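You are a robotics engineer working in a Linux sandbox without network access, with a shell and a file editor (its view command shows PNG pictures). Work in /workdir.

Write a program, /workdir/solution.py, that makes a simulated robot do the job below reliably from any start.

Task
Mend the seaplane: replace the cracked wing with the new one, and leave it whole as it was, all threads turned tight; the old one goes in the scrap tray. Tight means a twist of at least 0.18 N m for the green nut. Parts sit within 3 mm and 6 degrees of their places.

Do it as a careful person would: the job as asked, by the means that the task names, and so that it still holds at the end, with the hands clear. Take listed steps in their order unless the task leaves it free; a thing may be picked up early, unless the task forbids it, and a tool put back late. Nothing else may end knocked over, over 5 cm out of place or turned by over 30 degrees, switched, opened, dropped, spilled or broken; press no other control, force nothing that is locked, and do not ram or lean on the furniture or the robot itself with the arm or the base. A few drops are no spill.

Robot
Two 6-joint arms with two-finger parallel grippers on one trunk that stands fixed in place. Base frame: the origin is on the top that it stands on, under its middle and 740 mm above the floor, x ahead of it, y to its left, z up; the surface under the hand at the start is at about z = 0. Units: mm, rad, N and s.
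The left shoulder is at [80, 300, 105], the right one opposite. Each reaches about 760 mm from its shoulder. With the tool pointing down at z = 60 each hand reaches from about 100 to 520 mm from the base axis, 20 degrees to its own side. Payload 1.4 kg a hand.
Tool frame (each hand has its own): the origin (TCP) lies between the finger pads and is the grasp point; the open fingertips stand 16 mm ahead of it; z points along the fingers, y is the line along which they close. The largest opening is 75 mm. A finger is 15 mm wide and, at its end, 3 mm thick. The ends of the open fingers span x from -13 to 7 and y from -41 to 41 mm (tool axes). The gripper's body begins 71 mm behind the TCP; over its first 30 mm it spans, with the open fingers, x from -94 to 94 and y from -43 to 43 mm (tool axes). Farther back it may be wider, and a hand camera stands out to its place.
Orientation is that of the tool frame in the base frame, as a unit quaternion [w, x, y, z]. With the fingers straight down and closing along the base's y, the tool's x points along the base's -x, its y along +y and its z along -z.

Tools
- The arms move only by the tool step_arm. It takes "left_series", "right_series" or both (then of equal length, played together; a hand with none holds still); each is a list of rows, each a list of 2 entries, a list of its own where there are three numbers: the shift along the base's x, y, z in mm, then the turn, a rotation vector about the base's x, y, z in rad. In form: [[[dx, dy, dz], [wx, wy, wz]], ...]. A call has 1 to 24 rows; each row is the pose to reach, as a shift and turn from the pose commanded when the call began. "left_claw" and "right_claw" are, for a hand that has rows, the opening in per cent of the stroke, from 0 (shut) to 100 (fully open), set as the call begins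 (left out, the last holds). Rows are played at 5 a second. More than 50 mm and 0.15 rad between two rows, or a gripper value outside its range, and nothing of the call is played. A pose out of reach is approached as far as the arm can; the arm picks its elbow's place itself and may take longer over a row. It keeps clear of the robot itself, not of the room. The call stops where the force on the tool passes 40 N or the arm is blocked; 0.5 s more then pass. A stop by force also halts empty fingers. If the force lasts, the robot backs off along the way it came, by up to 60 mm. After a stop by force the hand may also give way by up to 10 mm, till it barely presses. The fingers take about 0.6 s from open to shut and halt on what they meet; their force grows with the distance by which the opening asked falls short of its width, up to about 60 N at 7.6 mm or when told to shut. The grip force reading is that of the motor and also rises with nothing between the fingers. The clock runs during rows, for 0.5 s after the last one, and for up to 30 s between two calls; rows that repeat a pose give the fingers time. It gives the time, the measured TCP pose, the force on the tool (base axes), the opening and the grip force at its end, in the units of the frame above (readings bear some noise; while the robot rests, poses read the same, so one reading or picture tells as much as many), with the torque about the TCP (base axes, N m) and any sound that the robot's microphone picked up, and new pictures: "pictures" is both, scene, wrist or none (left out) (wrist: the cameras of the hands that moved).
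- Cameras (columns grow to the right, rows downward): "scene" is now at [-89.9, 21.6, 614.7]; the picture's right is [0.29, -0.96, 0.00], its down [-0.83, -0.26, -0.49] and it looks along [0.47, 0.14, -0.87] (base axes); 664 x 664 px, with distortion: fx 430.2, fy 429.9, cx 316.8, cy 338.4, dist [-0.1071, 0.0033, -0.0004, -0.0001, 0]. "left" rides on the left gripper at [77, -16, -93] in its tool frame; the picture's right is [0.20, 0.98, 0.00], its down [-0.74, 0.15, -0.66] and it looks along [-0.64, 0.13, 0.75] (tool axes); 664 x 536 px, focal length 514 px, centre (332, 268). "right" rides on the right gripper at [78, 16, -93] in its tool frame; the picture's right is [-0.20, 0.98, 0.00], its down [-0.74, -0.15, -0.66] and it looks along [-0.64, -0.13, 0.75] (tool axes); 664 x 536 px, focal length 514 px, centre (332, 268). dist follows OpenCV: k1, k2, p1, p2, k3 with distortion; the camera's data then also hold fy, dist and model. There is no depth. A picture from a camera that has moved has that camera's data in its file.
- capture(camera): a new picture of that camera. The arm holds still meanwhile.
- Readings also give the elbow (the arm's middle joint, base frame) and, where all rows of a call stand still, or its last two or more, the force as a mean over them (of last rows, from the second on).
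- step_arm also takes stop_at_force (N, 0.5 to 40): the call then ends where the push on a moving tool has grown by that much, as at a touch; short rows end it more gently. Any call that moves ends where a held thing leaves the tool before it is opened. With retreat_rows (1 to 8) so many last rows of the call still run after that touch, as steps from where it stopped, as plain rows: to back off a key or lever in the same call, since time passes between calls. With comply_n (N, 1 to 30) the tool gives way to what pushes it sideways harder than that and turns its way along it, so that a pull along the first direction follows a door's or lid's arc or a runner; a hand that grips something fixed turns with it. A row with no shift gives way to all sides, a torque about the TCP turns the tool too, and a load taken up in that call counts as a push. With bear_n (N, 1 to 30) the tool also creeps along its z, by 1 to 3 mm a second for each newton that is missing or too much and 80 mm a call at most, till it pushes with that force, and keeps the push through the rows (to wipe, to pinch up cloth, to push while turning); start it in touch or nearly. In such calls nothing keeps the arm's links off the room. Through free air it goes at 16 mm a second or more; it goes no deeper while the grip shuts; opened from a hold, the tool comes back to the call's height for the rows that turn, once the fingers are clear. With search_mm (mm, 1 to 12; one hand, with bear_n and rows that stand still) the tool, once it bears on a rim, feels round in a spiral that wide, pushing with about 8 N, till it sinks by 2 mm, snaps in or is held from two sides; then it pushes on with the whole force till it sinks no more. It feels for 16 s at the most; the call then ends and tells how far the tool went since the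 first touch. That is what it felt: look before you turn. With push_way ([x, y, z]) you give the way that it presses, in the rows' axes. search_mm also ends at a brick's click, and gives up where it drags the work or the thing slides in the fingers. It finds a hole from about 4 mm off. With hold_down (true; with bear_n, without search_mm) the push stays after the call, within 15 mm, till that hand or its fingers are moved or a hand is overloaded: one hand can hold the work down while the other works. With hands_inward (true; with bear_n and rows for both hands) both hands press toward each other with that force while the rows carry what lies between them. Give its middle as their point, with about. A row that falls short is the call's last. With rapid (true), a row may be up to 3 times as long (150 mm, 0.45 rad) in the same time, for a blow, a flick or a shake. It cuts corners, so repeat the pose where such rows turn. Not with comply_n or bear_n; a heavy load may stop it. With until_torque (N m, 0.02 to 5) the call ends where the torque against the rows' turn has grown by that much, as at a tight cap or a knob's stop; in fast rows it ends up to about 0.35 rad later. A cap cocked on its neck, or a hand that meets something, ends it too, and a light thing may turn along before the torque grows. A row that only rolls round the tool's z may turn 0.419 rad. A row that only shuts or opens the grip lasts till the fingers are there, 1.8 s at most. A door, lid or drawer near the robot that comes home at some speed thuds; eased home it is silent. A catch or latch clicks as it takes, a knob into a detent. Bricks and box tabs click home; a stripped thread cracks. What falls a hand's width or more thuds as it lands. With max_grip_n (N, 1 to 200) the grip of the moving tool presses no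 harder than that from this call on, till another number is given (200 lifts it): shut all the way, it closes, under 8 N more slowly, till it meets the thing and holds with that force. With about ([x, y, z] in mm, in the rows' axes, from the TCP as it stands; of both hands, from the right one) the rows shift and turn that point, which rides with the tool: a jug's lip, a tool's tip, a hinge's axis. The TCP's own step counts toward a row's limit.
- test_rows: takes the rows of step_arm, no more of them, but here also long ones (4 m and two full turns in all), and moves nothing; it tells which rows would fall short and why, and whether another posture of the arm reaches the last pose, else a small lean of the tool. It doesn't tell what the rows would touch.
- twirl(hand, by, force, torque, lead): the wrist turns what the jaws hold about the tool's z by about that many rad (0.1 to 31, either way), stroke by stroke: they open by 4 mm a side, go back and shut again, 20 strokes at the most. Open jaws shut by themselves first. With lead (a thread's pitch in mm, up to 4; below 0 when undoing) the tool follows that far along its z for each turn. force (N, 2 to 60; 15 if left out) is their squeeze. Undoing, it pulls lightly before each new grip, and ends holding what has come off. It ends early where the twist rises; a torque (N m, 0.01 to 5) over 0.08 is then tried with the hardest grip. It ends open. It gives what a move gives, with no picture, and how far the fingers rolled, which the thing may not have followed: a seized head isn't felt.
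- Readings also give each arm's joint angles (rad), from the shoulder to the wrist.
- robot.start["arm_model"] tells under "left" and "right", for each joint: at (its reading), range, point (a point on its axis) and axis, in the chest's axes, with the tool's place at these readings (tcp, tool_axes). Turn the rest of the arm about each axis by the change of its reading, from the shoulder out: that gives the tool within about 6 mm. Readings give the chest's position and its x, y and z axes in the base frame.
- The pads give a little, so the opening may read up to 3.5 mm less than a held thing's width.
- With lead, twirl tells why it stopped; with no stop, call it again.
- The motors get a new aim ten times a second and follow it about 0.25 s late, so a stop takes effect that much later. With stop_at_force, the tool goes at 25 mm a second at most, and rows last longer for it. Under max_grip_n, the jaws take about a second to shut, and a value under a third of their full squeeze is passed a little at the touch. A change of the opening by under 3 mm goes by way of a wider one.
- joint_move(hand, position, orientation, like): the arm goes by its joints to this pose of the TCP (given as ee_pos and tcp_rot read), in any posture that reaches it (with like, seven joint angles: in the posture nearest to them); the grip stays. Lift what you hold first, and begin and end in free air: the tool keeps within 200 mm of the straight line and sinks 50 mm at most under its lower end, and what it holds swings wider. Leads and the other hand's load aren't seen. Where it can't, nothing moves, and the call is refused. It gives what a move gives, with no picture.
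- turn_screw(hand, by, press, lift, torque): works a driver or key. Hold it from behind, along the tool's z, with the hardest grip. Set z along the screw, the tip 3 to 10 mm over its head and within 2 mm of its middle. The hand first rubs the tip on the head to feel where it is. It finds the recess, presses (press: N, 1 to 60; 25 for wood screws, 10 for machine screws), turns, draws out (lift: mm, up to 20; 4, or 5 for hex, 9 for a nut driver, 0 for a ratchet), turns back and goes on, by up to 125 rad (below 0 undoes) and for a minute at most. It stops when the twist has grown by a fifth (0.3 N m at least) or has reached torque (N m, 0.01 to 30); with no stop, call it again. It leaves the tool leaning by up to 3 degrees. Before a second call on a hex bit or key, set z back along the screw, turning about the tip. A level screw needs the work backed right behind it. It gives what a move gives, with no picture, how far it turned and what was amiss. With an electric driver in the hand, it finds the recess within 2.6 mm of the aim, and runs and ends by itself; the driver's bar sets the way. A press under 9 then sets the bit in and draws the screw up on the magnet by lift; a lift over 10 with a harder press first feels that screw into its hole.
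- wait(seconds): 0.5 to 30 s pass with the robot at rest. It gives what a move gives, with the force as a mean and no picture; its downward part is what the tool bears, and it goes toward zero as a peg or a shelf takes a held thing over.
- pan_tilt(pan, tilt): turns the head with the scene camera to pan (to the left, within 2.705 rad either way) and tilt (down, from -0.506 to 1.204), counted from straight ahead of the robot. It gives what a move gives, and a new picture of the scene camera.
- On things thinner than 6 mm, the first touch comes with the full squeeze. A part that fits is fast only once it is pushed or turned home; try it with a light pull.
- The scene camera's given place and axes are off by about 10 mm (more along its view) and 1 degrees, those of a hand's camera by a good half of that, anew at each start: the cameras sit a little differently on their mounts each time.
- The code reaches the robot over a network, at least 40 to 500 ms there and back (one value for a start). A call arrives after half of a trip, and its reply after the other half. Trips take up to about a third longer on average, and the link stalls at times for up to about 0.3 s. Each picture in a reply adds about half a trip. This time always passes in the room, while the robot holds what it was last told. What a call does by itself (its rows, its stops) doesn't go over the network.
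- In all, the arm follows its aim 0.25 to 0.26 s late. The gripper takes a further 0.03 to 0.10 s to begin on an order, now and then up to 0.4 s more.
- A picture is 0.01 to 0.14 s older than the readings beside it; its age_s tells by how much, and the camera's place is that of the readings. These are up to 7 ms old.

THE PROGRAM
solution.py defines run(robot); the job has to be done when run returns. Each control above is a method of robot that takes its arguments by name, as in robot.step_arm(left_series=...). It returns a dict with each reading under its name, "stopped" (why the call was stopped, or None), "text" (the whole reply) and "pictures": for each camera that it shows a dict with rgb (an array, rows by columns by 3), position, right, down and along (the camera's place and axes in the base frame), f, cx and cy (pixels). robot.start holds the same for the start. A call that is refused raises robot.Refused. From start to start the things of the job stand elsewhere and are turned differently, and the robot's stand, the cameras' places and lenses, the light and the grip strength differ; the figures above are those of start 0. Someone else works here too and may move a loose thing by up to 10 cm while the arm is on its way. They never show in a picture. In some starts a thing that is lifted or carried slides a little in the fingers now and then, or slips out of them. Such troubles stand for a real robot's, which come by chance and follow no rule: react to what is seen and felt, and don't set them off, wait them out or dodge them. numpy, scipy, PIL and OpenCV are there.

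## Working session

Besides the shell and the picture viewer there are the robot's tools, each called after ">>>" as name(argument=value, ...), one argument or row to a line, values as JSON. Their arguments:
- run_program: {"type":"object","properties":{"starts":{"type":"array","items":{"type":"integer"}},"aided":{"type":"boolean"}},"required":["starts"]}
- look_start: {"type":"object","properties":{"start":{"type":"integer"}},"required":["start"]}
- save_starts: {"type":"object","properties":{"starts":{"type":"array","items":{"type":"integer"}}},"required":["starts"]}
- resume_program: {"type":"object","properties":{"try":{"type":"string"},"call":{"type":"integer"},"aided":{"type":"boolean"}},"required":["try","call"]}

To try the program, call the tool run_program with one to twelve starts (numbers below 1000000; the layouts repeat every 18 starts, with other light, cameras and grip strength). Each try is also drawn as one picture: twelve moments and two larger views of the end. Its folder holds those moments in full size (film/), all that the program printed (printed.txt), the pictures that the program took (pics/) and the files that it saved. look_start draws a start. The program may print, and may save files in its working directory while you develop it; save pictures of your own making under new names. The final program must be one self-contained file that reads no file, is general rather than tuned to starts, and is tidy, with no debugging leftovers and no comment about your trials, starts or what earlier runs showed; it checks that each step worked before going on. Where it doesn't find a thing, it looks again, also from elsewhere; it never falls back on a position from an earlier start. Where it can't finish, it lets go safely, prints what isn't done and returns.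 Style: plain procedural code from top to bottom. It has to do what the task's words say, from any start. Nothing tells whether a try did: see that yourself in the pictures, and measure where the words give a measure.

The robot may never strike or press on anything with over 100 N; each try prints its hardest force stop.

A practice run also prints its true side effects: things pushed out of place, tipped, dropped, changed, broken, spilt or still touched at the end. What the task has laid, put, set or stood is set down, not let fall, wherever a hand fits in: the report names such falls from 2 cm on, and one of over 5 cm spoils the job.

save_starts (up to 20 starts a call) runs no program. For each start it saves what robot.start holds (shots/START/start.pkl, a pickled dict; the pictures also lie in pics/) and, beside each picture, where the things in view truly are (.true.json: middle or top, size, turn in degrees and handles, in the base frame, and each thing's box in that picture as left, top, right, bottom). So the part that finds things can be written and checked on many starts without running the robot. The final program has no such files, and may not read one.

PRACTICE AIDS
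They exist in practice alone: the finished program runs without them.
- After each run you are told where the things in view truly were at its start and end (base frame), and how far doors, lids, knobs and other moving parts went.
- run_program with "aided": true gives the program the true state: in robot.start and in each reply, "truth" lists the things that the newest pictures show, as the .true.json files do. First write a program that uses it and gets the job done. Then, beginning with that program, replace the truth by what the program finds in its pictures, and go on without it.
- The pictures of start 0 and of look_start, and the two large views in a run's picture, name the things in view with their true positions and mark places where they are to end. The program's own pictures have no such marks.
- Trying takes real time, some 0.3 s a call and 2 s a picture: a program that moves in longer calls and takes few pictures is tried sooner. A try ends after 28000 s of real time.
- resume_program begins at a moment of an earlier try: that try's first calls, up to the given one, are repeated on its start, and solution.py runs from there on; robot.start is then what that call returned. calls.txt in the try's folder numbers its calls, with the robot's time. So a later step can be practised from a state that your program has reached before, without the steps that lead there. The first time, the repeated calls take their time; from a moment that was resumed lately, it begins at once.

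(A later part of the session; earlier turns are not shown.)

```bash
cd /workdir && cat src/40_arm.py
```

```text
# ---------------------------------------------------------------- the arms' geometry

LOWEST = np.radians([-140, -88, -88, -176, -88, -118])
HIGHEST = np.radians([140, 118, 85, -2, 88, 118])
DOWN = np.diag([-1.0, 1.0, -1.0])
WRIST_TO_TCP = np.array([44, 0, 166.3])
UPPER_ARM, FOREARM = 264.03, np.array([245.0, 0, 60])
PLAY = 0.11 * DEG  # the first joint's backlash
FRICTION = np.radians([0.26, 0.22, 0.28, 0.3, 0.2, 0.18])  # by how much each joint trails its command
OPEN = 75.0
PARKED = np.radians([35, -10, 10, -25, 0, 0])


def foot(hand):
    return np.array([60, 300 * SIDE[hand], 0.0])


def tool_pose(hand, a):
    """The tool's pose at these joint angles."""
    pitch = np.cumsum(a[1:4])
    wrist = [20, 0, 105] + ry(pitch[0]) @ [0, 0, UPPER_ARM] + ry(pitch[1]) @ FOREARM + ry(pitch[2]) @ [0, 0, -74]
    R = rz(a[0]) @ ry(pitch[2]) @ rx(a[4]) @ rz(a[5]) @ DOWN
    return frame(R, foot(hand) + rz(a[0]) @ wrist + R @ WRIST_TO_TCP)


def joints(hand, T):
    """The joint angles for a pose of the tool; beyond its reach the arm is stretched."""
    wrist = T[:3, 3] - T[:3, :3] @ WRIST_TO_TCP - foot(hand)
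    swing = np.arctan2(wrist[1], wrist[0])
    M = rz(-swing) @ T[:3, :3] @ DOWN
    pitch = np.arctan2(M[0, 2], M[2, 2])
    x, z = np.hypot(*wrist[:2]) - 20 + 74 * np.sin(pitch), wrist[2] - 105 + 74 * np.cos(pitch)
    upper, fore, far = UPPER_ARM, np.linalg.norm(FOREARM), np.hypot(x, z)
    shoulder = np.arctan2(x, z) - np.arccos(np.clip((upper ** 2 + far ** 2 - fore ** 2) / (2 * upper * far), -1, 1))
    elbow = (np.arccos(np.clip((far ** 2 - upper ** 2 - fore ** 2) / (2 * upper * fore), -1, 1))
             - np.arctan2(FOREARM[0], FOREARM[2]))
    return np.array([swing, shoulder, elbow, pitch - shoulder - elbow,
                     np.arcsin(np.clip(-M[1, 2], -1, 1)), np.arctan2(M[1, 0], M[1, 1])])


def bend(a, offsets):
    """What the true joint angles have more than the motors read: offsets and the wrist's sag."""
    return offsets - 0.6 * DEG * np.array([0, 0, 0, np.sin(a[1:4].sum()), np.sin(a[4]), 0])


def motor_angles(hand, T):
    arm = job.arm[hand]
    a = joints(hand, inv(arm.stand) @ T)
    return a - bend(a, arm.offsets)


def true_pose(hand, a):
    arm = job.arm[hand]
    return arm.stand @ tool_pose(hand, a + bend(a, arm.offsets))


def leeway(hand, a):
    """How far these angles stay from the joints' stops, a stretched elbow and the other arm's place (rad)."""
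    return min((a - LOWEST).min(), (HIGHEST - a).min(), a[2] + 60 * DEG, SIDE[hand] * a[0] + 88 * DEG)


def spare(hand, T):
    return leeway(hand, motor_angles(hand, T))


def where(hand):
    return true_pose(hand, job.arm[hand].angles)


def aimed(hand):
    return true_pose(hand, job.arm[hand].aim)


def hand_points(width):
    """Points on the fingers and the gripper's body (tool frame), and the room that each needs."""
    points = []
    for z, back, thick in ((16, -5, 3), (6, -15, 5), (-8, -28, 8), (-22, -40, 14), (-38, -55, 20), (-55, -70, 25)):
        for side in (-1, 1):
            points += [[x, side * (width / 2 + 4), z] for x in np.linspace(back, 6, 2 + int(-back / 14))]
            points += [[6, side * (width / 2 + thick), z], [6, side * width / 2, z]]
    points += [[x, y, z] for x in np.linspace(-94, 94, 13) for y in np.linspace(-45, 45, 7) for z in (-71, -110)]
    points += [[x, y, -160] for x in (-100, -44, 20, 94) for y in (-55, 0, 55)]
    points = np.array(points)
    return points, 10 * ramp(points[:, 2], 0, -50)


def shape_points(shape):
    return np.array([[x, y, z] for x0, x1, y0, y1, z0, z1 in shape['boxes']
                     for x in np.linspace(x0, x1, 2 + int((x1 - x0) / 12)) for y in (y0, 0, y1) for z in (z0, z1)])


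def distance(points, but=()):
    """Each point's distance from the nearest known thing."""
    nearest = np.full(len(points), 1000.0)
    for name, pose in job.pose.items():
        if name not in but:
            local, boxes = apply(inv(pose), points)[:, None], SHAPES[name]['boxes']
            beyond = np.maximum(boxes[:, 0::2] - local, local - boxes[:, 1::2])
            nearest = np.minimum(nearest, (np.linalg.norm(np.maximum(beyond, 0), axis=2)
                                           + np.minimum(beyond.max(2), 0)).min(1))
    return nearest


def clearance(T, points, need=0.0, but=()):
    """The least room that points of the tool frame have to spare at the pose T."""
    points = apply(T, points)
    return (np.minimum(distance(points, but), points[:, 2]) - need).min()


# ---------------------------------------------------------------- moving

def take_in(reply):
    """Note a reply's readings."""
    job.now = reply
    for hand in HANDS:
        arm, side = job.arm[hand], SIDE[hand]
        q, (w, x, y, z) = reply[hand + '_joint angles'], reply[hand + '_tcp_rot']
        by_joints = tool_pose(hand, np.array([-side * q[0], q[1], q[3] - np.pi / 2, q[4] - np.pi / 2,
                                              side * (q[5] - np.pi / 2), side * q[6]]))
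        read = blend(frame(Rotation.from_quat([x, y, z, w]).as_matrix()), by_joints, 0.5)
        read[:3, 3] = reply[hand + '_ee_pos']
        angles = joints(hand, read)
        angles[0] = np.clip(arm.angles[0], angles[0] - PLAY, angles[0] + PLAY)
        arm.angles, arm.width = angles, reply[hand + '_grip_width']
    return reply


def order(tool, **how):
    return take_in(getattr(job.robot, tool)(**how))


def next_rows(hand, path, longest):
    """Take the rows for one call off the front of a path of motor angles.

    Each joint is sent a little ahead of its aim, against its friction.
    """
    arm, rows = job.arm[hand], []
    start = last = tool_pose(hand, arm.aim + arm.ahead)
    while path and len(rows) < 24 and gap(start, last)[1] < 2.6:
        step = path[0] - arm.aim
        ahead = arm.ahead + ramp(np.abs(step), 0, 0.08 * DEG) * (FRICTION * np.sign(step) - arm.ahead)
        T = tool_pose(hand, path[0] + ahead)
        far, angle = gap(last, T)
        if far > 45 or angle > longest:
            path.insert(0, arm.aim + step / 2)
            continue
        rows.append([(T[:3, 3] - start[:3, 3]).tolist(), turn_of(T[:3, :3] @ start[:3, :3].T).tolist()])
        arm.aim, arm.ahead, last = path.pop(0), ahead, T
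    return rows


def play_rows(hand, path, width=None, touching=False, look=False, **how):
    """Move through a list of motor angles, one a row; tells whether it stopped or fell short.

    In free air the next move sets out from where the arm came to rest. While it is `touching`,
    the aim stays as it is, so that the arm presses no harder from call to call.
    """
    arm, path, stopped, slipped = job.arm[hand], list(path), False, False
    if width is not None:
        how[hand + '_claw'] = float(np.clip(100 * width / OPEN, 0, 100))
    while path and not stopped and not slipped:
        how[hand + '_series'] = next_rows(hand, path, 0.44 if how.get('rapid') else 0.147)
        reply = order('step_arm', pictures='wrist' if look and not path else 'none', **how)
        far, angle = gap(where(hand), aimed(hand))
        stopped = bool(reply['stopped']) or far > 30 or angle > 20 * DEG
        slipped = arm.load and arm.width < arm.span - 6
    if stopped:
        arm.aim, arm.ahead = arm.angles, np.zeros(6)
    elif not touching:
        behind = np.clip(arm.aim - arm.angles, -0.3 * DEG, 0.3 * DEG)
        arm.aim, arm.ahead = arm.angles, np.clip(arm.ahead + 0.6 * behind, -DEG, DEG)
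    if slipped:
        job.pose[arm.load] = where(hand) @ arm.grip
        raise Lost(arm.load)
    return stopped


def glide(hand, goal, step=20.0, look=False, **how):
    """Take the tool straight to a pose."""
    here = aimed(hand)
    far, angle = gap(here, goal)
    count = int(max(far / step, angle / 0.1)) + 1
    path = [motor_angles(hand, blend(here, goal, (k + 1) / count)) for k in range(count)]
    return play_rows(hand, path + path[-1:] * look, look=look, **how)


def settle(hand, goal, within=0.7, tries=6):
    """Correct until the tool has come to a pose, against the joints' friction."""
    for _ in range(tries):
        far, angle = gap(where(hand), goal)
        if far < within and angle < within * 0.7 * DEG:
            return True
        if glide(hand, goal, 8.0):
            break
    return False


def set_jaws(hand, width, **how):
    return play_rows(hand, [job.arm[hand].aim] * 3, width, **how)


def swing_path(hand, corners):
    """Motor angles in short steps through the given ones."""
    path = []
    for a, b in zip(corners, corners[1:]):
        poses = [tool_pose(hand, a + (b - a) * t) for t in np.linspace(0, 1, 9)]
        far, angle = 8 * np.max([gap(A, B) for A, B in zip(poses, poses[1:])], axis=0)
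        count = int(max(far / 25, angle / 0.1)) + 1
        path += [a + (b - a) * (k + 1) / count for k in range(count)]
    return path


def raised(hand, T, rise):
    """A pose above T. Where the wrist could not follow otherwise, it leans outward about the held part's foot."""
    arm, T = job.arm[hand], up(T, rise)
    pivot = apply(T, apply(arm.grip, [0, 0, -height_of(arm.load)]) if arm.load else [0, 0, 16])
    axis = at(*pivot, motor_angles(hand, T)[0])
    for _ in range(30):
        over = motor_angles(hand, T)[3] - HIGHEST[3] + 3 * DEG
        if over < 0.3 * DEG:
            break
        T = axis @ frame(ry(-min(over, 2 * DEG))) @ inv(axis) @ T
    return T


def back_off(hand, rise):
    glide(hand, raised(hand, where(hand), rise), 12.0)


def routes(hand, goal):
    """Ways to a pose as lists of motor angles, the short ones first: up and away from the robot, across, in again."""
    def corners(T):
        swing, found = motor_angles(hand, T)[0], [(0, [])]
        for rise, (out, forward) in product((0, 35, 75, 125, 185), ((0, 0), (70, 0), (0, 70))):
            a = motor_angles(hand, raised(hand, at(forward + out * np.cos(swing), out * np.sin(swing)) @ T, rise))
            if rise + out + forward and leeway(hand, a) > -2 * DEG:
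                found.append((rise + out + forward, [a]))
        return found

    for (_, first), (_, last) in sorted(product(corners(aimed(hand)), corners(goal)), key=lambda w: w[0][0] + w[1][0]):
        yield swing_path(hand, [job.arm[hand].aim] + first + last + [motor_angles(hand, goal)])


def travel(hand, goal, width=None, look=False):
    """Take the tool, with what it holds, to a pose in free air, over the things on the table."""
    arm, here = job.arm[hand], where(hand)
    for other in HANDS:
        if other != hand:
            park(other)
    arm.parked = False
    points, need = hand_points(max(arm.width, width or 0))
    if arm.load:
        carried = apply(arm.grip, shape_points(SHAPES[arm.load]))
        points, need = np.vstack([points, carried]), np.r_[need, np.zeros(len(carried))]
    room = [clearance(T, points, need, [arm.load]) for T in (here, goal)]
    best, most = None, -15.0
    for path in routes(hand, goal):
        worst = 0.0
        for a in path[:-1]:
            T = true_pose(hand, a)
            wanted = min(25, room[0] - 1 + 0.2 * gap(T, here)[0], room[1] - 1 + 0.2 * gap(T, goal)[0])
            worst = min(worst, clearance(T, points, need, [arm.load]) - wanted)
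            if worst <= most:
                break
        if worst > most:
            best, most = path, worst
        if most == 0:
            break
    if best is None:
        raise Stuck(f'the {hand} hand has no free way')
    return play_rows(hand, best + best[-1:] * look, width, look=look)


def park(hand):
    """Fold the arm away to its own side."""
    if not job.arm[hand].parked:
        for arm in job.arm.values():
            arm.parked = True
        travel(hand, true_pose(hand, PARKED * [SIDE[hand], 1, 1, 1, 1, 1]))
        job.arm[hand].parked = True


def park_both():
    for hand in HANDS:
        park(hand)
```

```bash
cd /workdir && cat src/50_see.py
```

```text
# ---------------------------------------------------------------- looking

HEAD_POSES = [(0.0, 1.05), (0.6, 1.05), (-0.6, 1.05), (0.0, 1.2)]
# Looks at the plane that show an arm's errors: distance, roll, sway to the side, lean (mm and degrees).
LOOKS = [(130, 0, 0, 20), (110, -50, 12, 16), (100, -100, 0, 8), (80, -20, -15, 8),
         (130, 45, 15, 32), (90, 100, 0, 8), (110, 70, -15, 16)]


def usual_mount(hand):
    s = SIDE[hand]
    u, _, vt = np.linalg.svd(np.array([[0.2027 * s, 0.9792, 0], [-0.7388, 0.1527 * s, -0.6565],
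                                       [-0.6428, 0.1332 * s, 0.7544]]).T)
    return frame(u @ vt, (77.6, -16 * s, -93.7))


def jaws(hand):
    return [(FINGERS[side], at(y=side * job.arm[hand].width / 2)) for side in (-1, 1)]


def mounted(hand, view):
    """A hand's picture, placed where its camera truly is."""
    mount = job.arm[hand].mount
    return dict(view, pose=where(hand) @ mount, fingers=[(shape, inv(mount) @ X) for shape, X in jaws(hand)])


def hand_view(hand):
    """The hand camera's picture of the last call, or else a new one."""
    if hand not in (job.now.get('pictures') or {}):
        play_rows(hand, [job.arm[hand].aim], look=True)
    return mounted(hand, make_view(job.now['pictures'].pop(hand)))


def scene_view(pan=HEAD_POSES[0][0], tilt=HEAD_POSES[0][1]):
    view = make_view(order('pan_tilt', pan=pan, tilt=tilt)['pictures']['scene'])
    view['pose'] = view['pose'] @ job.scene_mount
    paint_table(view)
    return view


def plane_group(but=()):
    """The body and the parts on it, each with its place in the plane's frame."""
    return [(SHAPES[name], inv(job.pose['body']) @ job.pose[name]) for name in job.on_plane if name not in but]


def put_plane(pose):
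    shift = level(pose, 0) @ inv(job.pose['body'])
    for name in job.on_plane:
        job.pose[name] = shift @ job.pose[name]


def others(but):
    """The known parts that may hide others, with their poses."""
    for hand, arm in job.arm.items():
        if arm.load:
            job.pose[arm.load] = where(hand) @ arm.grip
    return [(SHAPES[name], pose) for name, pose in job.pose.items() if name in PLACES and name not in but]


def reach_for(view, point, doubt):
    """How many pixels an edge near a point may be off if the point is `doubt` mm off."""
    return min(90, 4 + 2 * doubt * view['focal'][0] / np.linalg.norm(view['pose'][:3, 3] - point))


def group_tops(group):
    return [(paint, X[2, 3] + z, apply(X, np.c_[polygon, np.zeros(len(polygon))])[:, :2])
            for shape, X in group for paint, z, polygon in shape['tops']]


def sight_plane(view, doubt, tilt=0.003, but=()):
    """Fit the plane, known to about `doubt` mm, in a picture; None if it doesn't show well."""
    group, guess = plane_group(but), job.pose['body']
    hiding = others([name for name in job.on_plane if name not in but])
    spread = [doubt, doubt, 200 * tilt, tilt, tilt, doubt / 80]
    best = fit(view, group, guess, spread, hiding, reach_for(view, up(guess, 100)[:3, 3], doubt))
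    if best.share < 0.6:
        for _, pose in search(view, group_tops(group), 0, yaw_of(guess) + np.arange(-88, 89, 4) * DEG,
                              guess[:2, 3], count=3):
            for yaw in (0, np.pi):
                found = fit(view, group, pose @ at(yaw=yaw), np.maximum(spread, [10, 10, 0, 0, 0, 0.1]), hiding,
                            15 + 300 * tilt)
                best = max(best, found, key=lambda f: f.count * f.share * (1.3 - 0.1 * gap(f.pose, guess)[1]))
    return best if best.share > 0.45 and best.count > 30 else None


def follow_plane(view, doubt=4, but=()):
    """Note where the plane is now; gives its fit, or None."""
    found = sight_plane(view, doubt, but=but)
    if found:
        jump = level(found.pose, 0) @ inv(job.pose['body'])
        if gap(found.pose, job.pose['body'])[0] > 20:
            job.home = jump @ job.home
        put_plane(found.pose)
    return found


def view_pose(hand, point, far, roll, sway=0.0, least_lean=12, room=25):
    """A pose from which the hand's camera sees a point, or None."""
    swing = np.arctan2(*(point - foot(hand))[1::-1])
    points, need = hand_points(OPEN)
    for lean in range(least_lean, 50, 4):
        R = rz(swing) @ ry(-lean * DEG) @ rx(sway * DEG) @ rz(roll * DEG) @ DOWN
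        T = frame(R, point - R @ [-15, 0, far])
        while clearance(T, points, need) < room and T[2, 3] < 400:
            T = T @ at(z=-5)
        if spare(hand, T) > 6 * DEG and T[2, 3] < 400:
            return T
    return None


def arm_errors(hand, x):
    """From numbers of unit spread: the joints' offsets, how the arm stands, and where its camera sits."""
    stand = twist(np.r_[x[6:9] * [3, 3, 1.5], x[9] * 0.3 * DEG, (x[10] * 0.5 - 1) * DEG, 0])
    return (x[:6] * np.radians([1.5, 1.2, 1.2, 2.5, 2, 3]), frame(p=foot(hand)) @ stand @ frame(p=-foot(hand)),
            frame(turn(x[11:14] * 0.25 * DEG)) @ job.arm[hand].mount_by_fingers)


def solve_arms(sightings, x, start):
    """Find the arms' errors and the plane's place that best explain how the hands saw the plane."""
    middle = at(z=100)

    def unpack(x):
        return ({'left': arm_errors('left', x[:14]), 'right': arm_errors('right', x[14:28])},
                start @ at(30 * x[28], 30 * x[29], 0, 0.1 * x[30]))

    def misses(x):
        errors, plane = unpack(x)
        rows = []
        for hand, a, seen in sightings:
            offsets, stand, mount = errors[hand]
            camera = stand @ tool_pose(hand, a + bend(a, offsets)) @ mount
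            rows.append(untwist(inv(plane @ middle) @ camera @ seen @ middle) / ([0.35] * 3 + [0.12 * DEG] * 3))
        return np.r_[np.ravel(rows), x]

    for loss in ('soft_l1', 'cauchy'):
        x = least_squares(misses, x, loss=loss, f_scale=3.0, max_nfev=15, ftol=1e-3).x
    errors, plane = unpack(x)
    for hand, arm in job.arm.items():
        arm.offsets, arm.stand, arm.mount = errors[hand]
    put_plane(plane)
    return x


def calibrate():
    """Learn where the hands and cameras truly are from many looks at the plane; tells whether they sufficed."""
    sightings, x, start = [], np.zeros(31), job.pose['body']
    for hand in HANDS:
        arm, mounts, seen = job.arm[hand], [], 0
        for far, roll, sway, lean in LOOKS:
            doubt = 25 if seen == 0 else 10 if seen < 3 else 4
            goal = view_pose(hand, up(job.pose['body'], 105)[:3, 3], far, roll * SIDE[hand], sway, lean, 20 + doubt)
            if goal is None:
                continue
            travel(hand, goal, OPEN)
            view = hand_view(hand)
            fingers = fit(dict(view, pose=usual_mount(hand), fingers=[]), jaws(hand), at(),
                          [4, 4, 4, 0.004, 0.004, 0.004], reach=30)
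            if fingers.share > 0.4:
                mounts.append(untwist(fingers.pose))
                arm.mount = arm.mount_by_fingers = inv(twist(np.median(mounts, axis=0))) @ usual_mount(hand)
            view = mounted(hand, view)
            found = sight_plane(view, doubt, doubt / 250)
            if found and seen > 1 and gap(found.pose, job.pose['body'])[0] > 25:
                seen = 0
                break
            if found:
                seen += 1
                sightings.append((hand, arm.angles, inv(view['pose']) @ found.pose))
                x = solve_arms(sightings, x, start)
        park(hand)
        if seen < 4 or not mounts:
            return False
    return True


def find_plane():
    """Find the whole plane with the head's camera."""
    group = [(SHAPES[name], PLACES[name]) for name in job.on_plane]
    tops = [(YELLOW, 127, rounded(240, 48, 20)), BODY['tops'][0]]
    for head in HEAD_POSES:
        view = scene_view(*head)
        for _, pose in search(view, tops, 0, np.arange(0, 360, 6) * DEG, count=2):
            found = fit(view, group, pose, [30, 30, 10, 0.015, 0.015, 0.2], reach=8)
            if found.share > 0.45:
                job.pose.update({name: level(found.pose, 0) @ PLACES[name] for name in job.on_plane})
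                return view, found.pose
    raise Stuck('the seaplane was not found')


def note_bare_table(view):
    """Add to the map of bare table, and note how far each cell is from its border."""
    job.bare = job.bare | cv2.medianBlur((from_above(view, view['paint'][OTHER], 0, 1.0) < 0.6).astype(np.uint8), 5)
    job.room = cv2.distanceTransform(job.bare, cv2.DIST_L2, 3) * CELL


def find_furniture(view):
    """Note where the tray and the leaflet stand; tells whether the tray shows."""
    leaflet = search(view, LEAFLET['tops'], 0, np.arange(-15, 16, 3) * DEG, (470, 50), 200, 1)
    if leaflet and leaflet[0][0] > 0.35:
        job.pose['leaflet'] = leaflet[0][1]
    if 'cracked wing' not in job.on_plane:
        view['paint'][GREY] = np.maximum(view['paint'][GREY], view['paint'][RED])
    tray = search(view, TRAY['tops'], 0, np.arange(-90, 90, 2) * DEG, (330, -150), 330, 1)
    if tray and tray[0][0] > 0.45:
        job.pose['tray'] = tray[0][1]
        return True
    return False


def find_tray():
    park_both()
    if not any(find_furniture(scene_view(*head)) for head in HEAD_POSES):
        raise Stuck('the scrap tray was not found')


def height_of(name):
    return SHAPES[name]['boxes'][0, 5]


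def symmetry(name):
    return 60 * DEG if name in NUTS else np.pi


def nearest_turn(name, pose, like):
    """Of the poses of a part that look alike, the one turned most like `like`."""
    return min((pose @ at(yaw=yaw) for yaw in np.arange(0, 6.28, symmetry(name))), key=lambda T: gap(T, like)[1])


def resting_poses(name):
    """The ways in which a part may lie on a level, the upright one first."""
    if name in NUTS:
        return [at(z=8), frame(ry(90 * DEG), (0, 0, 13.5))]
    if name == 'cabin':
        return [at(z=18), frame(rx(90 * DEG), (0, 0, 21)), frame(ry(90 * DEG), (0, 0, 47))]
    slopes = np.radians([0, 10, -10, 22, -22, 36, -36])
    return [frame(ry(a), (0, 0, 5 + 115 * abs(np.sin(a)))) for a in slopes] + [frame(rx(90 * DEG), (0, 0, 24))]


def unexplained(view, name):
    """A view with this part's paint alone, wiped out where other known things have it."""
    paint = SHAPES[name]['tops'][0][0]
    image = view['paint'][paint].copy()
    known = [apply(pose, piece['rows'][:, :3]) for shape, pose in others([name])
             for piece in shape['solids'] if piece['paint'] == paint]
    known += [apply(job.pose[thing], shape_points(SHAPES[thing]))
              for thing in ('leaflet', 'tray')[:1 + (name == 'new wing')] if thing in job.pose]
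    for points in known:
        seen = apply(inv(view['pose']), points)
        if (seen[:, 2] > 20).sum() > 2:
            hull = cv2.convexHull(project(view, seen[seen[:, 2] > 20]).astype(np.int32))
            cv2.fillConvexPoly(image, hull, 0)
            cv2.polylines(image, [hull], True, 0, 5)
    return dict(view, paint={paint: image})


def may_lie(name, pose):
    """Whether a part at this pose is within reach, rests on something, and is not inside another thing."""
    points = apply(pose, SHAPES[name]['points'])
    return (min(np.linalg.norm(pose[:3, 3] - foot(hand)) for hand in HANDS) < 660
            and distance(pose[None, :3, 3], [name])[0] > 1
            and -7 < points[:, 2].min() and (points[:, 2].min() < 22 or distance(points, [name]).min() < 10))


def candidates(view, name, point=None):
    """Poses where a part seems to lie, the likeliest first; round a given point also tipped ones."""
    view, shape, eye, found = unexplained(view, name), SHAPES[name], view['pose'][:3, 3], []
    stack = max([72] + [PLACES[part][2, 3] + height_of(part) for part in job.on_plane if part not in NUTS + ('body',)])
    yaws = np.arange(0, 180, 15 if name in NUTS else 6) * DEG
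    for floor, lie in product((0, 14, stack, STUD_TOP), resting_poses(name)[:1 if point is None else None]):
        z, tops, near = floor + lie[2, 3], shape['tops'], None
        if point is not None:
            tops = [(tops[0][0], 0, shape['points'][::3] @ lie[:3, :3].T)]
            near = eye + (point - eye) * (z - eye[2]) / (point[2] - eye[2])
            if z > eye[2] - 60 or (floor > 14 and np.linalg.norm(near[:2] - job.pose['body'][:2, 3]) > 220):
                continue
        found += [(score, pose @ frame(lie[:3, :3])) for score, pose in search(view, tops, z, yaws, near, 160, 3)]
    return [pose for score, pose in sorted(found, key=lambda f: -f[0]) if score > 0.3 and may_lie(name, pose)]


def fit_loose(view, name, guess, doubt, reach, firm=True):
    """Fit a part that lies about at the guess; if `firm`, its height and tilt are well known."""
    upward, (height, tilt) = np.abs(guess[2, :3]), (2.5, 0.02) if firm else (15, 0.25)
    spread = np.r_[doubt + (height - doubt) * upward, tilt + ((0.3 if name in NUTS else 0.12) - tilt) * upward]
    return fit(view, [(SHAPES[name], at())], guess, spread, others([name]), reach)


def sight_part(view, name, doubt=4):
    """Fit a loose part near its noted pose, or failing that anyhow around; note its pose if it shows well."""
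    noted = job.pose[name]
    best = fit_loose(view, name, noted, doubt, reach_for(view, noted[:3, 3], doubt))
    if best.share < 0.65 or doubt > 20:
        worth = best.count * best.share * 1.1
        for guess, firm in product([noted] + candidates(view, name, noted[:3, 3])[:14], (True, False)):
            found = fit_loose(view, name, guess, 10, 22, firm)
            if found.count * found.share * (1 + 0.1 * firm) > worth and may_lie(name, found.pose):
                best, worth = found, found.count * found.share * (1 + 0.1 * firm)
    if best.share < 0.5 or best.count < 20:
        return False
    job.pose[name] = nearest_turn(name, best.pose, noted)
    return True


def sight_on_studs(view, name):
    """Note from a picture the plane's pose and a part's on the studs, if it shows there."""
    plane = follow_plane(view, 5, but=[name])
    if not plane:
        return False
    x, _, z = PLACES[name][:3, 3]
    noted = inv(job.pose['body']) @ job.pose[name] if name in job.on_plane else None
    if name in NUTS:
        heights, spread = (SEATED + 1, FREE - 6, FREE - 1), [0.15, 0.15, 1.5, 0.003, 0.003, 0.3]
        guesses = [level(noted, noted[2, 3]) @ at(yaw=yaw * DEG) for yaw in (0, -20, 20) if noted is not None]
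        guesses += [at(x, 0, height, yaw * DEG) for height in heights for yaw in (0, -20, 20)]
    else:
        spread = [1, 1, 1.5, 0.02, 0.02, 0.02]
        guesses = [PLACES[name] if noted is None else noted]
    best = None
    for guess in guesses:
        guess = plane.pose @ at(x, 0, guess[2, 3], yaw_of(guess))
        found = fit(view, [(SHAPES[name], at())], guess, spread, others([name]), 10)
        best = found if best is None or found.share > best.share else best
        if best.share > 0.7:
            break
    local = inv(plane.pose) @ best.pose
    if best.share < 0.5 or best.count < 15 or tilt_of(local) > 3 * DEG:
        return False
    if name not in NUTS and np.linalg.norm(local[:3, 3] - [x, 0, z]) > 2.8:
        return False
    if name in NUTS:
        z = local[2, 3]
        if noted is not None and abs(z - noted[2, 3]) < 1.0:
            z = 0.3 * z + 0.7 * noted[2, 3]
    job.pose[name] = job.pose['body'] @ (at(x, 0, z, yaw_of(local)) if name in NUTS else level(local, z))
    if name not in job.on_plane:
        job.on_plane.append(name)
    return True


def look_round(point, far, sight):
    """Look at a point from a few sides with the nearer hand's camera, until `sight` succeeds on a picture."""
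    hand = min(HANDS, key=lambda hand: np.linalg.norm(point - foot(hand)))
    for roll in (0, 70, -70):
        goal = view_pose(hand, point, far, roll, room=35)
        if goal is not None:
            travel(hand, goal, OPEN, look=True)
            if sight(hand_view(hand)):
                return True
    return False


def find_on_studs(name):
    point = (job.pose['body'] @ PLACES[name])[:3, 3]
    return look_round(point, 175 - point[2], lambda view: sight_on_studs(view, name))


def refind_plane(doubtful):
    """Find the plane again with the head's camera; the doubtful part may be on it or not."""
    park_both()
    for head in HEAD_POSES:
        view = scene_view(*head)
        if follow_plane(view, 10) or follow_plane(view, 10, [doubtful]):
            return find_furniture(view)
    raise Stuck('the seaplane was not found again')


def locate(name):
    """Search for a loose part with the head's camera, and take a close look at what seems to be it."""
    tried = []
    for head in HEAD_POSES:
        park_both()
        for pose in candidates(scene_view(*head), name)[:6]:
            if len(tried) < 5 and all(gap(pose, other)[0] > 50 for other in tried):
                tried.append(pose)
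                job.pose[name] = pose
                far = 190 if 'wing' in name else 110
                if look_round(pose[:3, 3], max(far - pose[2, 3] / 2, 70), lambda view: sight_part(view, name, 25)):
                    return
                del job.pose[name]
    raise Stuck(f'the {name} was not found')


def survey():
    """Fold the arms away, find the things, and tune the cameras to the arms."""
    for hand in HANDS:
        glide(hand, frame(ry(-30 * DEG) @ DOWN, up(where(hand), 95)[:3, 3] - [30, 0, 0]))
        job.arm[hand].parked = False
        park(hand)
    view, seen = find_plane()
    for _ in range(4):
        find_furniture(view)
        calibrated, before, plane = calibrate(), seen, job.pose['body']
        view, seen = find_plane()
        if calibrated and gap(before, seen)[0] < 5:
            break
    else:
        raise Stuck('the hands could not get a good look at the seaplane')
    put_plane(plane)
    job.home = job.pose['body']
    job.scene_mount = inv(view['pose']) @ job.home @ inv(seen) @ view['pose']
    find_tray()
    note_bare_table(scene_view())
    locate('new wing')
    job.pose['rest'] = level(job.pose['new wing'], 0)
```

```bash
cd /workdir && cat src/60_carry.py
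```

```text
# ---------------------------------------------------------------- taking and putting parts

def tip_pose(lean, z):
    """The tool with its fingertips' lowest corner at the height z, leaning about the line they close along."""
    return frame(ry(-lean) @ DOWN, (0, 0, z + 5.5 * abs(np.sin(lean)))) @ at(z=-16)


def tip_height(name):
    """How deep the fingertips reach, in the part's frame."""
    return -4.5 if name in NUTS else -2.5


def fallen(name):
    return tilt_of(job.pose[name]) > 55 * DEG


def lying_frame(name):
    """For a part that has fallen over: a frame in it with z upward and y along its holes, and its half height."""
    upward, shape = unit(job.pose[name][2, :3] * [1, 1, 0]), SHAPES[name]
    return frame(np.c_[np.cross([0, 0, 1], upward), [0, 0, 1], upward]), (shape['points'] @ upward + shape['bevel']).max()


def grips(name):
    """The ways to hold a part, as (cost, hand, tool pose in the part's frame), the best first."""
    offsets = [0] if name in NUTS else [0, -12, 12] if name == 'cabin' else [0, -18, 18, -55, 55, -85, 85]
    base, tips, yaws = at(), tip_height(name), np.arange(0, 6.28, symmetry(name)) + 90 * DEG * (name in NUTS)
    if fallen(name):
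        base, half = lying_frame(name)
        tips, yaws = half - 11, (0, np.pi)
    ways = [(abs(lean) + 0.6 * abs(x), hand, base @ at(x, 0, 0, yaw) @ tip_pose(lean * DEG, tips))
            for x, lean, yaw, hand in product(offsets, range(-36, 37, 6), yaws, HANDS)]
    return sorted(ways, key=lambda way: way[0])


def gape(name):
    return THICKNESS[name] + (25 if name in NUTS else 17)


def way_out(pose, name):
    """How far a part at this pose must rise to be free."""
    local = inv(job.pose['body']) @ pose
    if np.hypot(local[0, 3], local[1, 3]) < 40 and local[2, 3] > 70:
        return STUD_TOP + height_of(name) + 9 - local[2, 3]
    return 45.0


def strain(hand, name, pose, hold):
    """The cost of gripping a part at a pose and lifting it; infinite where the hand can't."""
    T = pose @ hold
    top = up(T, way_out(pose, name) + 3)
    free = min(spare(hand, T), spare(hand, top)) / DEG
    if free < -1 or min(spare(hand, T), spare(hand, raised(hand, top, 0))) < 2.5 * DEG:
        return np.inf
    if clearance(T, *hand_points(gape(name)), [name]) < -1:
        return np.inf
    inward = -SIDE[hand] * motor_angles(hand, T)[0] / DEG
    return 3 * max(0.0, 9 - free) + 0.5 * max(0.0, inward - 60) + 0.03 * np.linalg.norm(T[:3, 3] - foot(hand))


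def choose_grip(name, goals, ways):
    """The best of the ways, as (hand, hold), to bring a part from where it is to one of some poses, or None."""
    best, least = None, np.inf
    for cost, hand, hold in ways:
        total = cost + strain(hand, name, job.pose[name], hold) if cost < least else np.inf
        if total < least:
            total += min((strain(hand, name, goal, hold) for goal in goals), default=0)
            if total < least:
                best, least = (hand, hold), total
    return best


def free_spots(name):
    """Poses on bare table where a part may lie, clear of the work on the plane; the nearest first."""
    corners = shape_points(SHAPES[name])
    corners = corners[corners[:, 2] < 0][::2]
    grid = np.array(list(product(np.arange(110, 560, 20), np.arange(-540, 550, 20), [height_of(name)])))
    spots = []
    for yaw in np.arange(0, 360, 30) * DEG:
        points = grid[:, None] + corners @ rz(yaw).T
        x, y = np.clip((points[..., :2] - [AREA[0], AREA[2]]) / CELL, 0, np.array(job.room.shape[::-1]) - 1).T.astype(int)
        local = apply(inv(job.pose['body']), points)
        free = (job.room[y, x].min(0) > 18) & (np.hypot(local[..., 0], local[..., 1]).min(1) > 135)
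        spots += [at(*place, yaw) for place in grid[free]]
    return sorted(spots, key=lambda spot: np.linalg.norm(spot[:2, 3] - job.pose['body'][:2, 3]))


def choose_spot(hand, name, hold, takers=()):
    """A free spot near the plane where this hand can lay a part down, and one of the takers can grip it."""
    points, need = hand_points(OPEN)
    best, least = None, np.inf
    for spot in free_spots(name):
        cost, T = 0.1 * np.linalg.norm(spot[:2, 3] - job.pose['body'][:2, 3]), spot @ hold
        if cost > least:
            break
        if spare(hand, up(T, 60)) < 8 * DEG or np.linalg.norm(T[:2, 3] - foot(hand)[:2]) < 190:
            continue
        local = apply(inv(job.pose['body']) @ T, points)
        room = distance(apply(spot, shape_points(SHAPES[name])), [name]).min()
        if room < 18 or (np.hypot(local[:, 0], local[:, 1]) < 160)[local[:, 2] < 160].any():
            continue
        swing, *_, wrist = motor_angles(hand, T) / DEG
        cost += (2 * max(0.0, 36 - room) + 0.05 * abs(wrist - job.arm[hand].angles[5] / DEG)
                 + 0.5 * max(0.0, -SIDE[hand] * swing - 45) + 0.5 * max(0.0, abs(spot[1, 3]) - 470)
                 + 60 * sum(gap(spot, shunned)[0] < 80 for shunned in job.shunned))
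        if cost < least:
            cost += strain(hand, name, spot, hold) + 2 * max(0.0, 30 - clearance(up(T, 130), points, need, [name]))
        if cost < least:
            cost += min((strain(taker, name, spot, way) for _, taker, way in takers), default=0)
        if cost < least:
            best, least = spot, cost
    if best is None:
        raise Stuck(f'there is no free spot for the {name}')
    return best


def look_at(hand, name, doubt):
    """Note from a new picture where a part is; gives how far off its noted pose was."""
    before, view = job.pose[name], hand_view(hand)
    if not (follow_plane(view, doubt) if name in job.on_plane else sight_part(view, name, doubt)):
        raise Lost(name)
    far, angle = gap(before, job.pose[name])
    return far + 40 * angle * (name not in NUTS)


def close_on(hand, name, force=40):
    """Shut the jaws; tells whether they hold the part squarely."""
    arm = job.arm[hand]
    set_jaws(hand, 0, touching=True, max_grip_n=force)
    arm.grip = inv(where(hand)) @ job.pose[name]
    arm.grip[1, 3] = 0
    arm.span = 2 * height_of(name) if fallen(name) else THICKNESS[name]
    return -4.0 < arm.width - arm.span < 1.5


def let_go(hand, rise):
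    """Open the jaws and lift the hand; a finger that lies under the part is drawn out first."""
    arm = job.arm[hand]
    name, arm.load = arm.load, None
    if abs(where(hand)[2, 1]) > 0.5:
        set_jaws(hand, arm.width + 7)
        glide(hand, where(hand) @ at(z=-30), 4.0)
    else:
        set_jaws(hand, gape(name))
    back_off(hand, rise)


def take(name, goals, ways):
    """Grip a part so that it can be brought to one of the goals, and lift it free. Gives the hand, or None."""
    for _ in range(6):
        choice = choose_grip(name, goals(), ways)
        if choice is None:
            return None
        hand, hold = choice
        on_plane = name in job.on_plane
        high = STUD_TOP + 12 - job.pose[name][2, 3] - tip_height(name) if on_plane else 50
        travel(hand, raised(hand, job.pose[name] @ hold, high), gape(name), look=True)
        if look_at(hand, name, 7) > 14:
            continue
        glide(hand, up(job.pose[name] @ hold, height_of(name) - tip_height(name) + 5), 10.0, look=True)
        if look_at(hand, name, 3) < 4:
            T = job.pose[name] @ hold
            glide(hand, T, 4.0)
            settle(hand, T, 1.0, 3)
            if gap(where(hand), T)[0] < 3 and close_on(hand, name):
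                if lift_free(hand, name, way_out(job.pose[name], name)):
                    return hand
            set_jaws(hand, gape(name))
        back_off(hand, high)
    raise Stuck(f'the {name} could not be gripped')


def plane_hangs(hand):
    """Whether a new picture shows the plane drawn up from the table."""
    plane = sight_plane(hand_view(hand), 5, 0.03)
    return plane is not None and (tilt_of(plane.pose) > 1.5 * DEG or plane.pose[2, 3] > 3)


def lift_free(hand, name, rise):
    """Lift a gripped part straight up; if it sticks to the plane, set it back. Tells whether the part is free."""
    arm, pose = job.arm[hand], job.pose[name]
    start, arm.load = pose @ inv(arm.grip), name
    if name not in job.on_plane:
        glide(hand, up(start, rise), 8.0)
        return True
    job.on_plane.remove(name)
    for height in np.linspace(9, rise, 1 + int(np.ceil((rise - 9) / 18))):
        glide(hand, raised(hand, start, height), 4.0, touching=True)
        if where(hand)[2, 3] < start[2, 3] + height - 5.5:
            break
    else:
        if name not in NUTS or not plane_hangs(hand):
            return True
    glide(hand, start, 3.0, touching=True)
    arm.load, job.pose[name] = None, pose
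    job.on_plane.append(name)
    return False


def check_grip(hand, view):
    """Note from a picture how the part sits in the fingers now."""
    arm = job.arm[hand]
    name, hiding = arm.load, others([arm.load])
    for doubt in (3, 12):
        yaw = 0.02 if name not in NUTS else 0.04
        axes = np.abs(inv(arm.grip)[:3, 1])
        spread = np.r_[doubt - (doubt - 0.7) * axes, yaw + doubt * 0.012 * axes]
        found = fit(view, [(SHAPES[name], at())], job.pose[name], spread, hiding,
                    reach_for(view, job.pose[name][:3, 3], doubt))
        if found.share > 0.55:
            job.pose[name], arm.grip = found.pose, inv(where(hand)) @ found.pose
            return True
    return False


def lower(hand, goal, heights):
    """Bring the held part down over its goal through these heights; tells whether nothing blocked it."""
    grip = job.arm[hand].grip
    T = goal @ inv(grip)
    for height in heights:
        drop = aimed(hand)[2, 3] - T[2, 3] - height
        stopped = glide(hand, raised(hand, T, height), max(2.0, drop / 4), touching=True)
        if stopped or (where(hand) @ grip)[2, 3] - goal[2, 3] - max(height, 0) > 4.0:
            return False
    return True


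def lay_down(hand, spot, posture=at()):
    """Set the held part down in this posture at a level spot and let go; tells whether it lies there."""
    arm, goal = job.arm[hand], spot @ posture
    name = arm.load
    travel(hand, up(goal, 45) @ inv(arm.grip), look=True)
    check_grip(hand, hand_view(hand))
    if not lower(hand, goal, (30, 18, 6, -2)) and (where(hand) @ arm.grip)[2, 3] > goal[2, 3] + 5:
        back_off(hand, 45)
        return False
    job.pose[name] = spot
    let_go(hand, 35)
    look_at(hand, name, 4)
    return True


def line_up(hand, place, gap_below):
    """Hold the part just over the studs' tips, in line with them; gives its goal, or None."""
    arm = job.arm[hand]
    name = arm.load
    high = STUD_TOP + height_of(name) - place[2, 3]
    travel(hand, raised(hand, job.pose['body'] @ place @ inv(arm.grip), high + gap_below + 3), look=True)
    for _ in range(5):
        view = hand_view(hand)
        before = job.pose['body'] @ place @ inv(arm.grip)
        if not (check_grip(hand, view) and follow_plane(view)):
            return None
        T = job.pose['body'] @ place @ inv(arm.grip)
        far, angle = gap(before, T)
        if far > 10:
            travel(hand, raised(hand, T, high + gap_below + 3))
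        else:
            settle(hand, raised(hand, T, high + gap_below), 0.8, 4)
        if far < 1.5 and angle < 2 * DEG:
            return job.pose['body'] @ place
    return None


def slide_on(hand, place):
    """Lower the held part over the two studs and let go; tells whether it went down."""
    arm = job.arm[hand]
    name = arm.load
    high = STUD_TOP + height_of(name) - place[2, 3]
    for aside in ((0, 0), (0, 0), (1.5, 0), (-1.5, 0), (0, 1.5), (0, -1.5)):
        goal = line_up(hand, place, 6)
        if goal is None:
            continue
        heights = [high + 3.5, high + 1, high - 2, high - 6, *np.arange(high - 13, 5, -13), 2, -2]
        if lower(hand, goal @ at(*aside), heights):
            job.pose[name] = goal
            job.on_plane.append(name)
            let_go(hand, 30)
            return True
        glide(hand, raised(hand, goal @ inv(arm.grip), high + 9), 5.0)
    return False


def recover(name):
    """Lift the hands clear, and find the plane and a lost part again."""
    for hand, arm in job.arm.items():
        if not arm.parked:
            arm.load = None
            set_jaws(hand, max(arm.width, gape(name)))
            back_off(hand, 40)
    last = job.pose.pop(name) if name in job.pose and name not in job.on_plane else job.pose.get(name)
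    near_studs = last is None or np.linalg.norm(last[:2, 3] - job.pose['body'][:2, 3]) < 70
    refind_plane(name)
    if name in job.on_plane:
        job.on_plane.remove(name)
        del job.pose[name]
    if not (near_studs and find_on_studs(name)):
        locate(name)
        if last is not None:
            job.pose[name] = nearest_turn(name, job.pose[name], last)


def keep_trying(name, done, attempt):
    """Repeat an attempt on a part until its aim is reached; a part that is lost or has fallen over is seen to."""
    lost = name not in job.pose
    for _ in range(9):
        if lost:
            recover(name)
        if done():
            return
        try:
            lost = False
            if fallen(name):
                put_aside(take_for(name, list, grips(name)))
            else:
                attempt()
        except Lost:
            lost = True
    if lost or not done():
        raise Stuck(f'the work on the {name} did not succeed')


def tipping_posture(name):
    """The pose, relative to lying flat, in which a fallen part is set on an edge so that it tips upright."""
    (lie, half), roll, height = lying_frame(name), 55 * DEG, height_of(name)
    yaw = -yaw_of(frame(rx(90 * DEG)) @ inv(lie))
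    return at(z=half * np.cos(roll) + height * np.sin(roll) - height, yaw=yaw) @ frame(rx(roll)) @ inv(lie)


def put_aside(hand, takers=()):
    """Lay the held part flat on a free spot of the table."""
    arm = job.arm[hand]
    name = arm.load
    posture = tipping_posture(name) if abs(arm.grip[1, 2]) > 0.7 else at()
    for _ in range(3):
        note_bare_table(scene_view(0.6 * SIDE[hand]))
        spot = choose_spot(hand, name, posture @ inv(arm.grip), takers)
        if lay_down(hand, spot, posture):
            return
        job.shunned.append(spot)
    raise Stuck(f'the {name} could not be laid down')


def lies_free(name):
    """Whether a part lies flat on the table, clear of the plane and of the tray."""
    pose = job.pose[name]
    return (name not in job.on_plane and tilt_of(pose) < 8 * DEG and pose[2, 3] < height_of(name) + 7
            and np.linalg.norm(pose[:2, 3] - job.pose['body'][:2, 3]) > 135 and not in_tray(name))


def take_off(name):
    """Take a part off the plane and lay it on the table."""
    def attempt():
        if name in NUTS and name in job.on_plane:
            put_aside(unscrew(name))
        else:
            put_aside(take_for(name, list, grips(name)))

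    keep_trying(name, lambda: lies_free(name), attempt)


def take_for(name, goals, ways):
    """Take a part in one of these ways for one of the goals, first laying it elsewhere if need be."""
    hand = take(name, goals, ways)
    if hand is None:
        hand = take(name, list, grips(name))
        if hand is not None:
            put_aside(hand, [(cost, taker, hold) for cost, taker, hold in ways
                             if min((strain(taker, name, goal, hold) for goal in goals()), default=0) < np.inf][:12])
            hand = take(name, goals, ways)
    if hand is None:
        raise Stuck(f'the {name} is out of reach')
    return hand


def easiest(hand, goals):
    arm = job.arm[hand]
    return min(goals, key=lambda goal: strain(hand, arm.load, goal, inv(arm.grip)))


def in_tray(name):
    x, y, z = np.abs(apply(inv(job.pose['tray']) @ job.pose[name], shape_points(SHAPES[name]))).max(0)
    return x < 160 and y < 55 and z < 12 + 2 * height_of(name)


def scrap(name):
    """Lay a part in the tray."""
    def goals():
        return [job.pose['tray'] @ at(0, 0, 4 + height_of(name), yaw) for yaw in (0, np.pi)]

    def attempt():
        hand = take_for(name, goals, grips(name))
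        if not lay_down(hand, easiest(hand, goals())):
            put_aside(hand)
        find_tray()

    find_tray()
    keep_trying(name, lambda: in_tray(name), attempt)


def put_on(name):
    """Bring a part to its place on the studs."""
    def goals():
        return [job.pose['body'] @ PLACES[name] @ at(yaw=yaw) for yaw in (0, np.pi)[:1 + (name == 'new wing')]]

    def attempt():
        hand = take_for(name, goals, grips(name))
        if not slide_on(hand, inv(job.pose['body']) @ easiest(hand, goals())):
            put_aside(hand)
        elif not sight_on_studs(hand_view(hand), name):
            raise Lost(name)

    keep_trying(name, lambda: name in job.on_plane, attempt)
```

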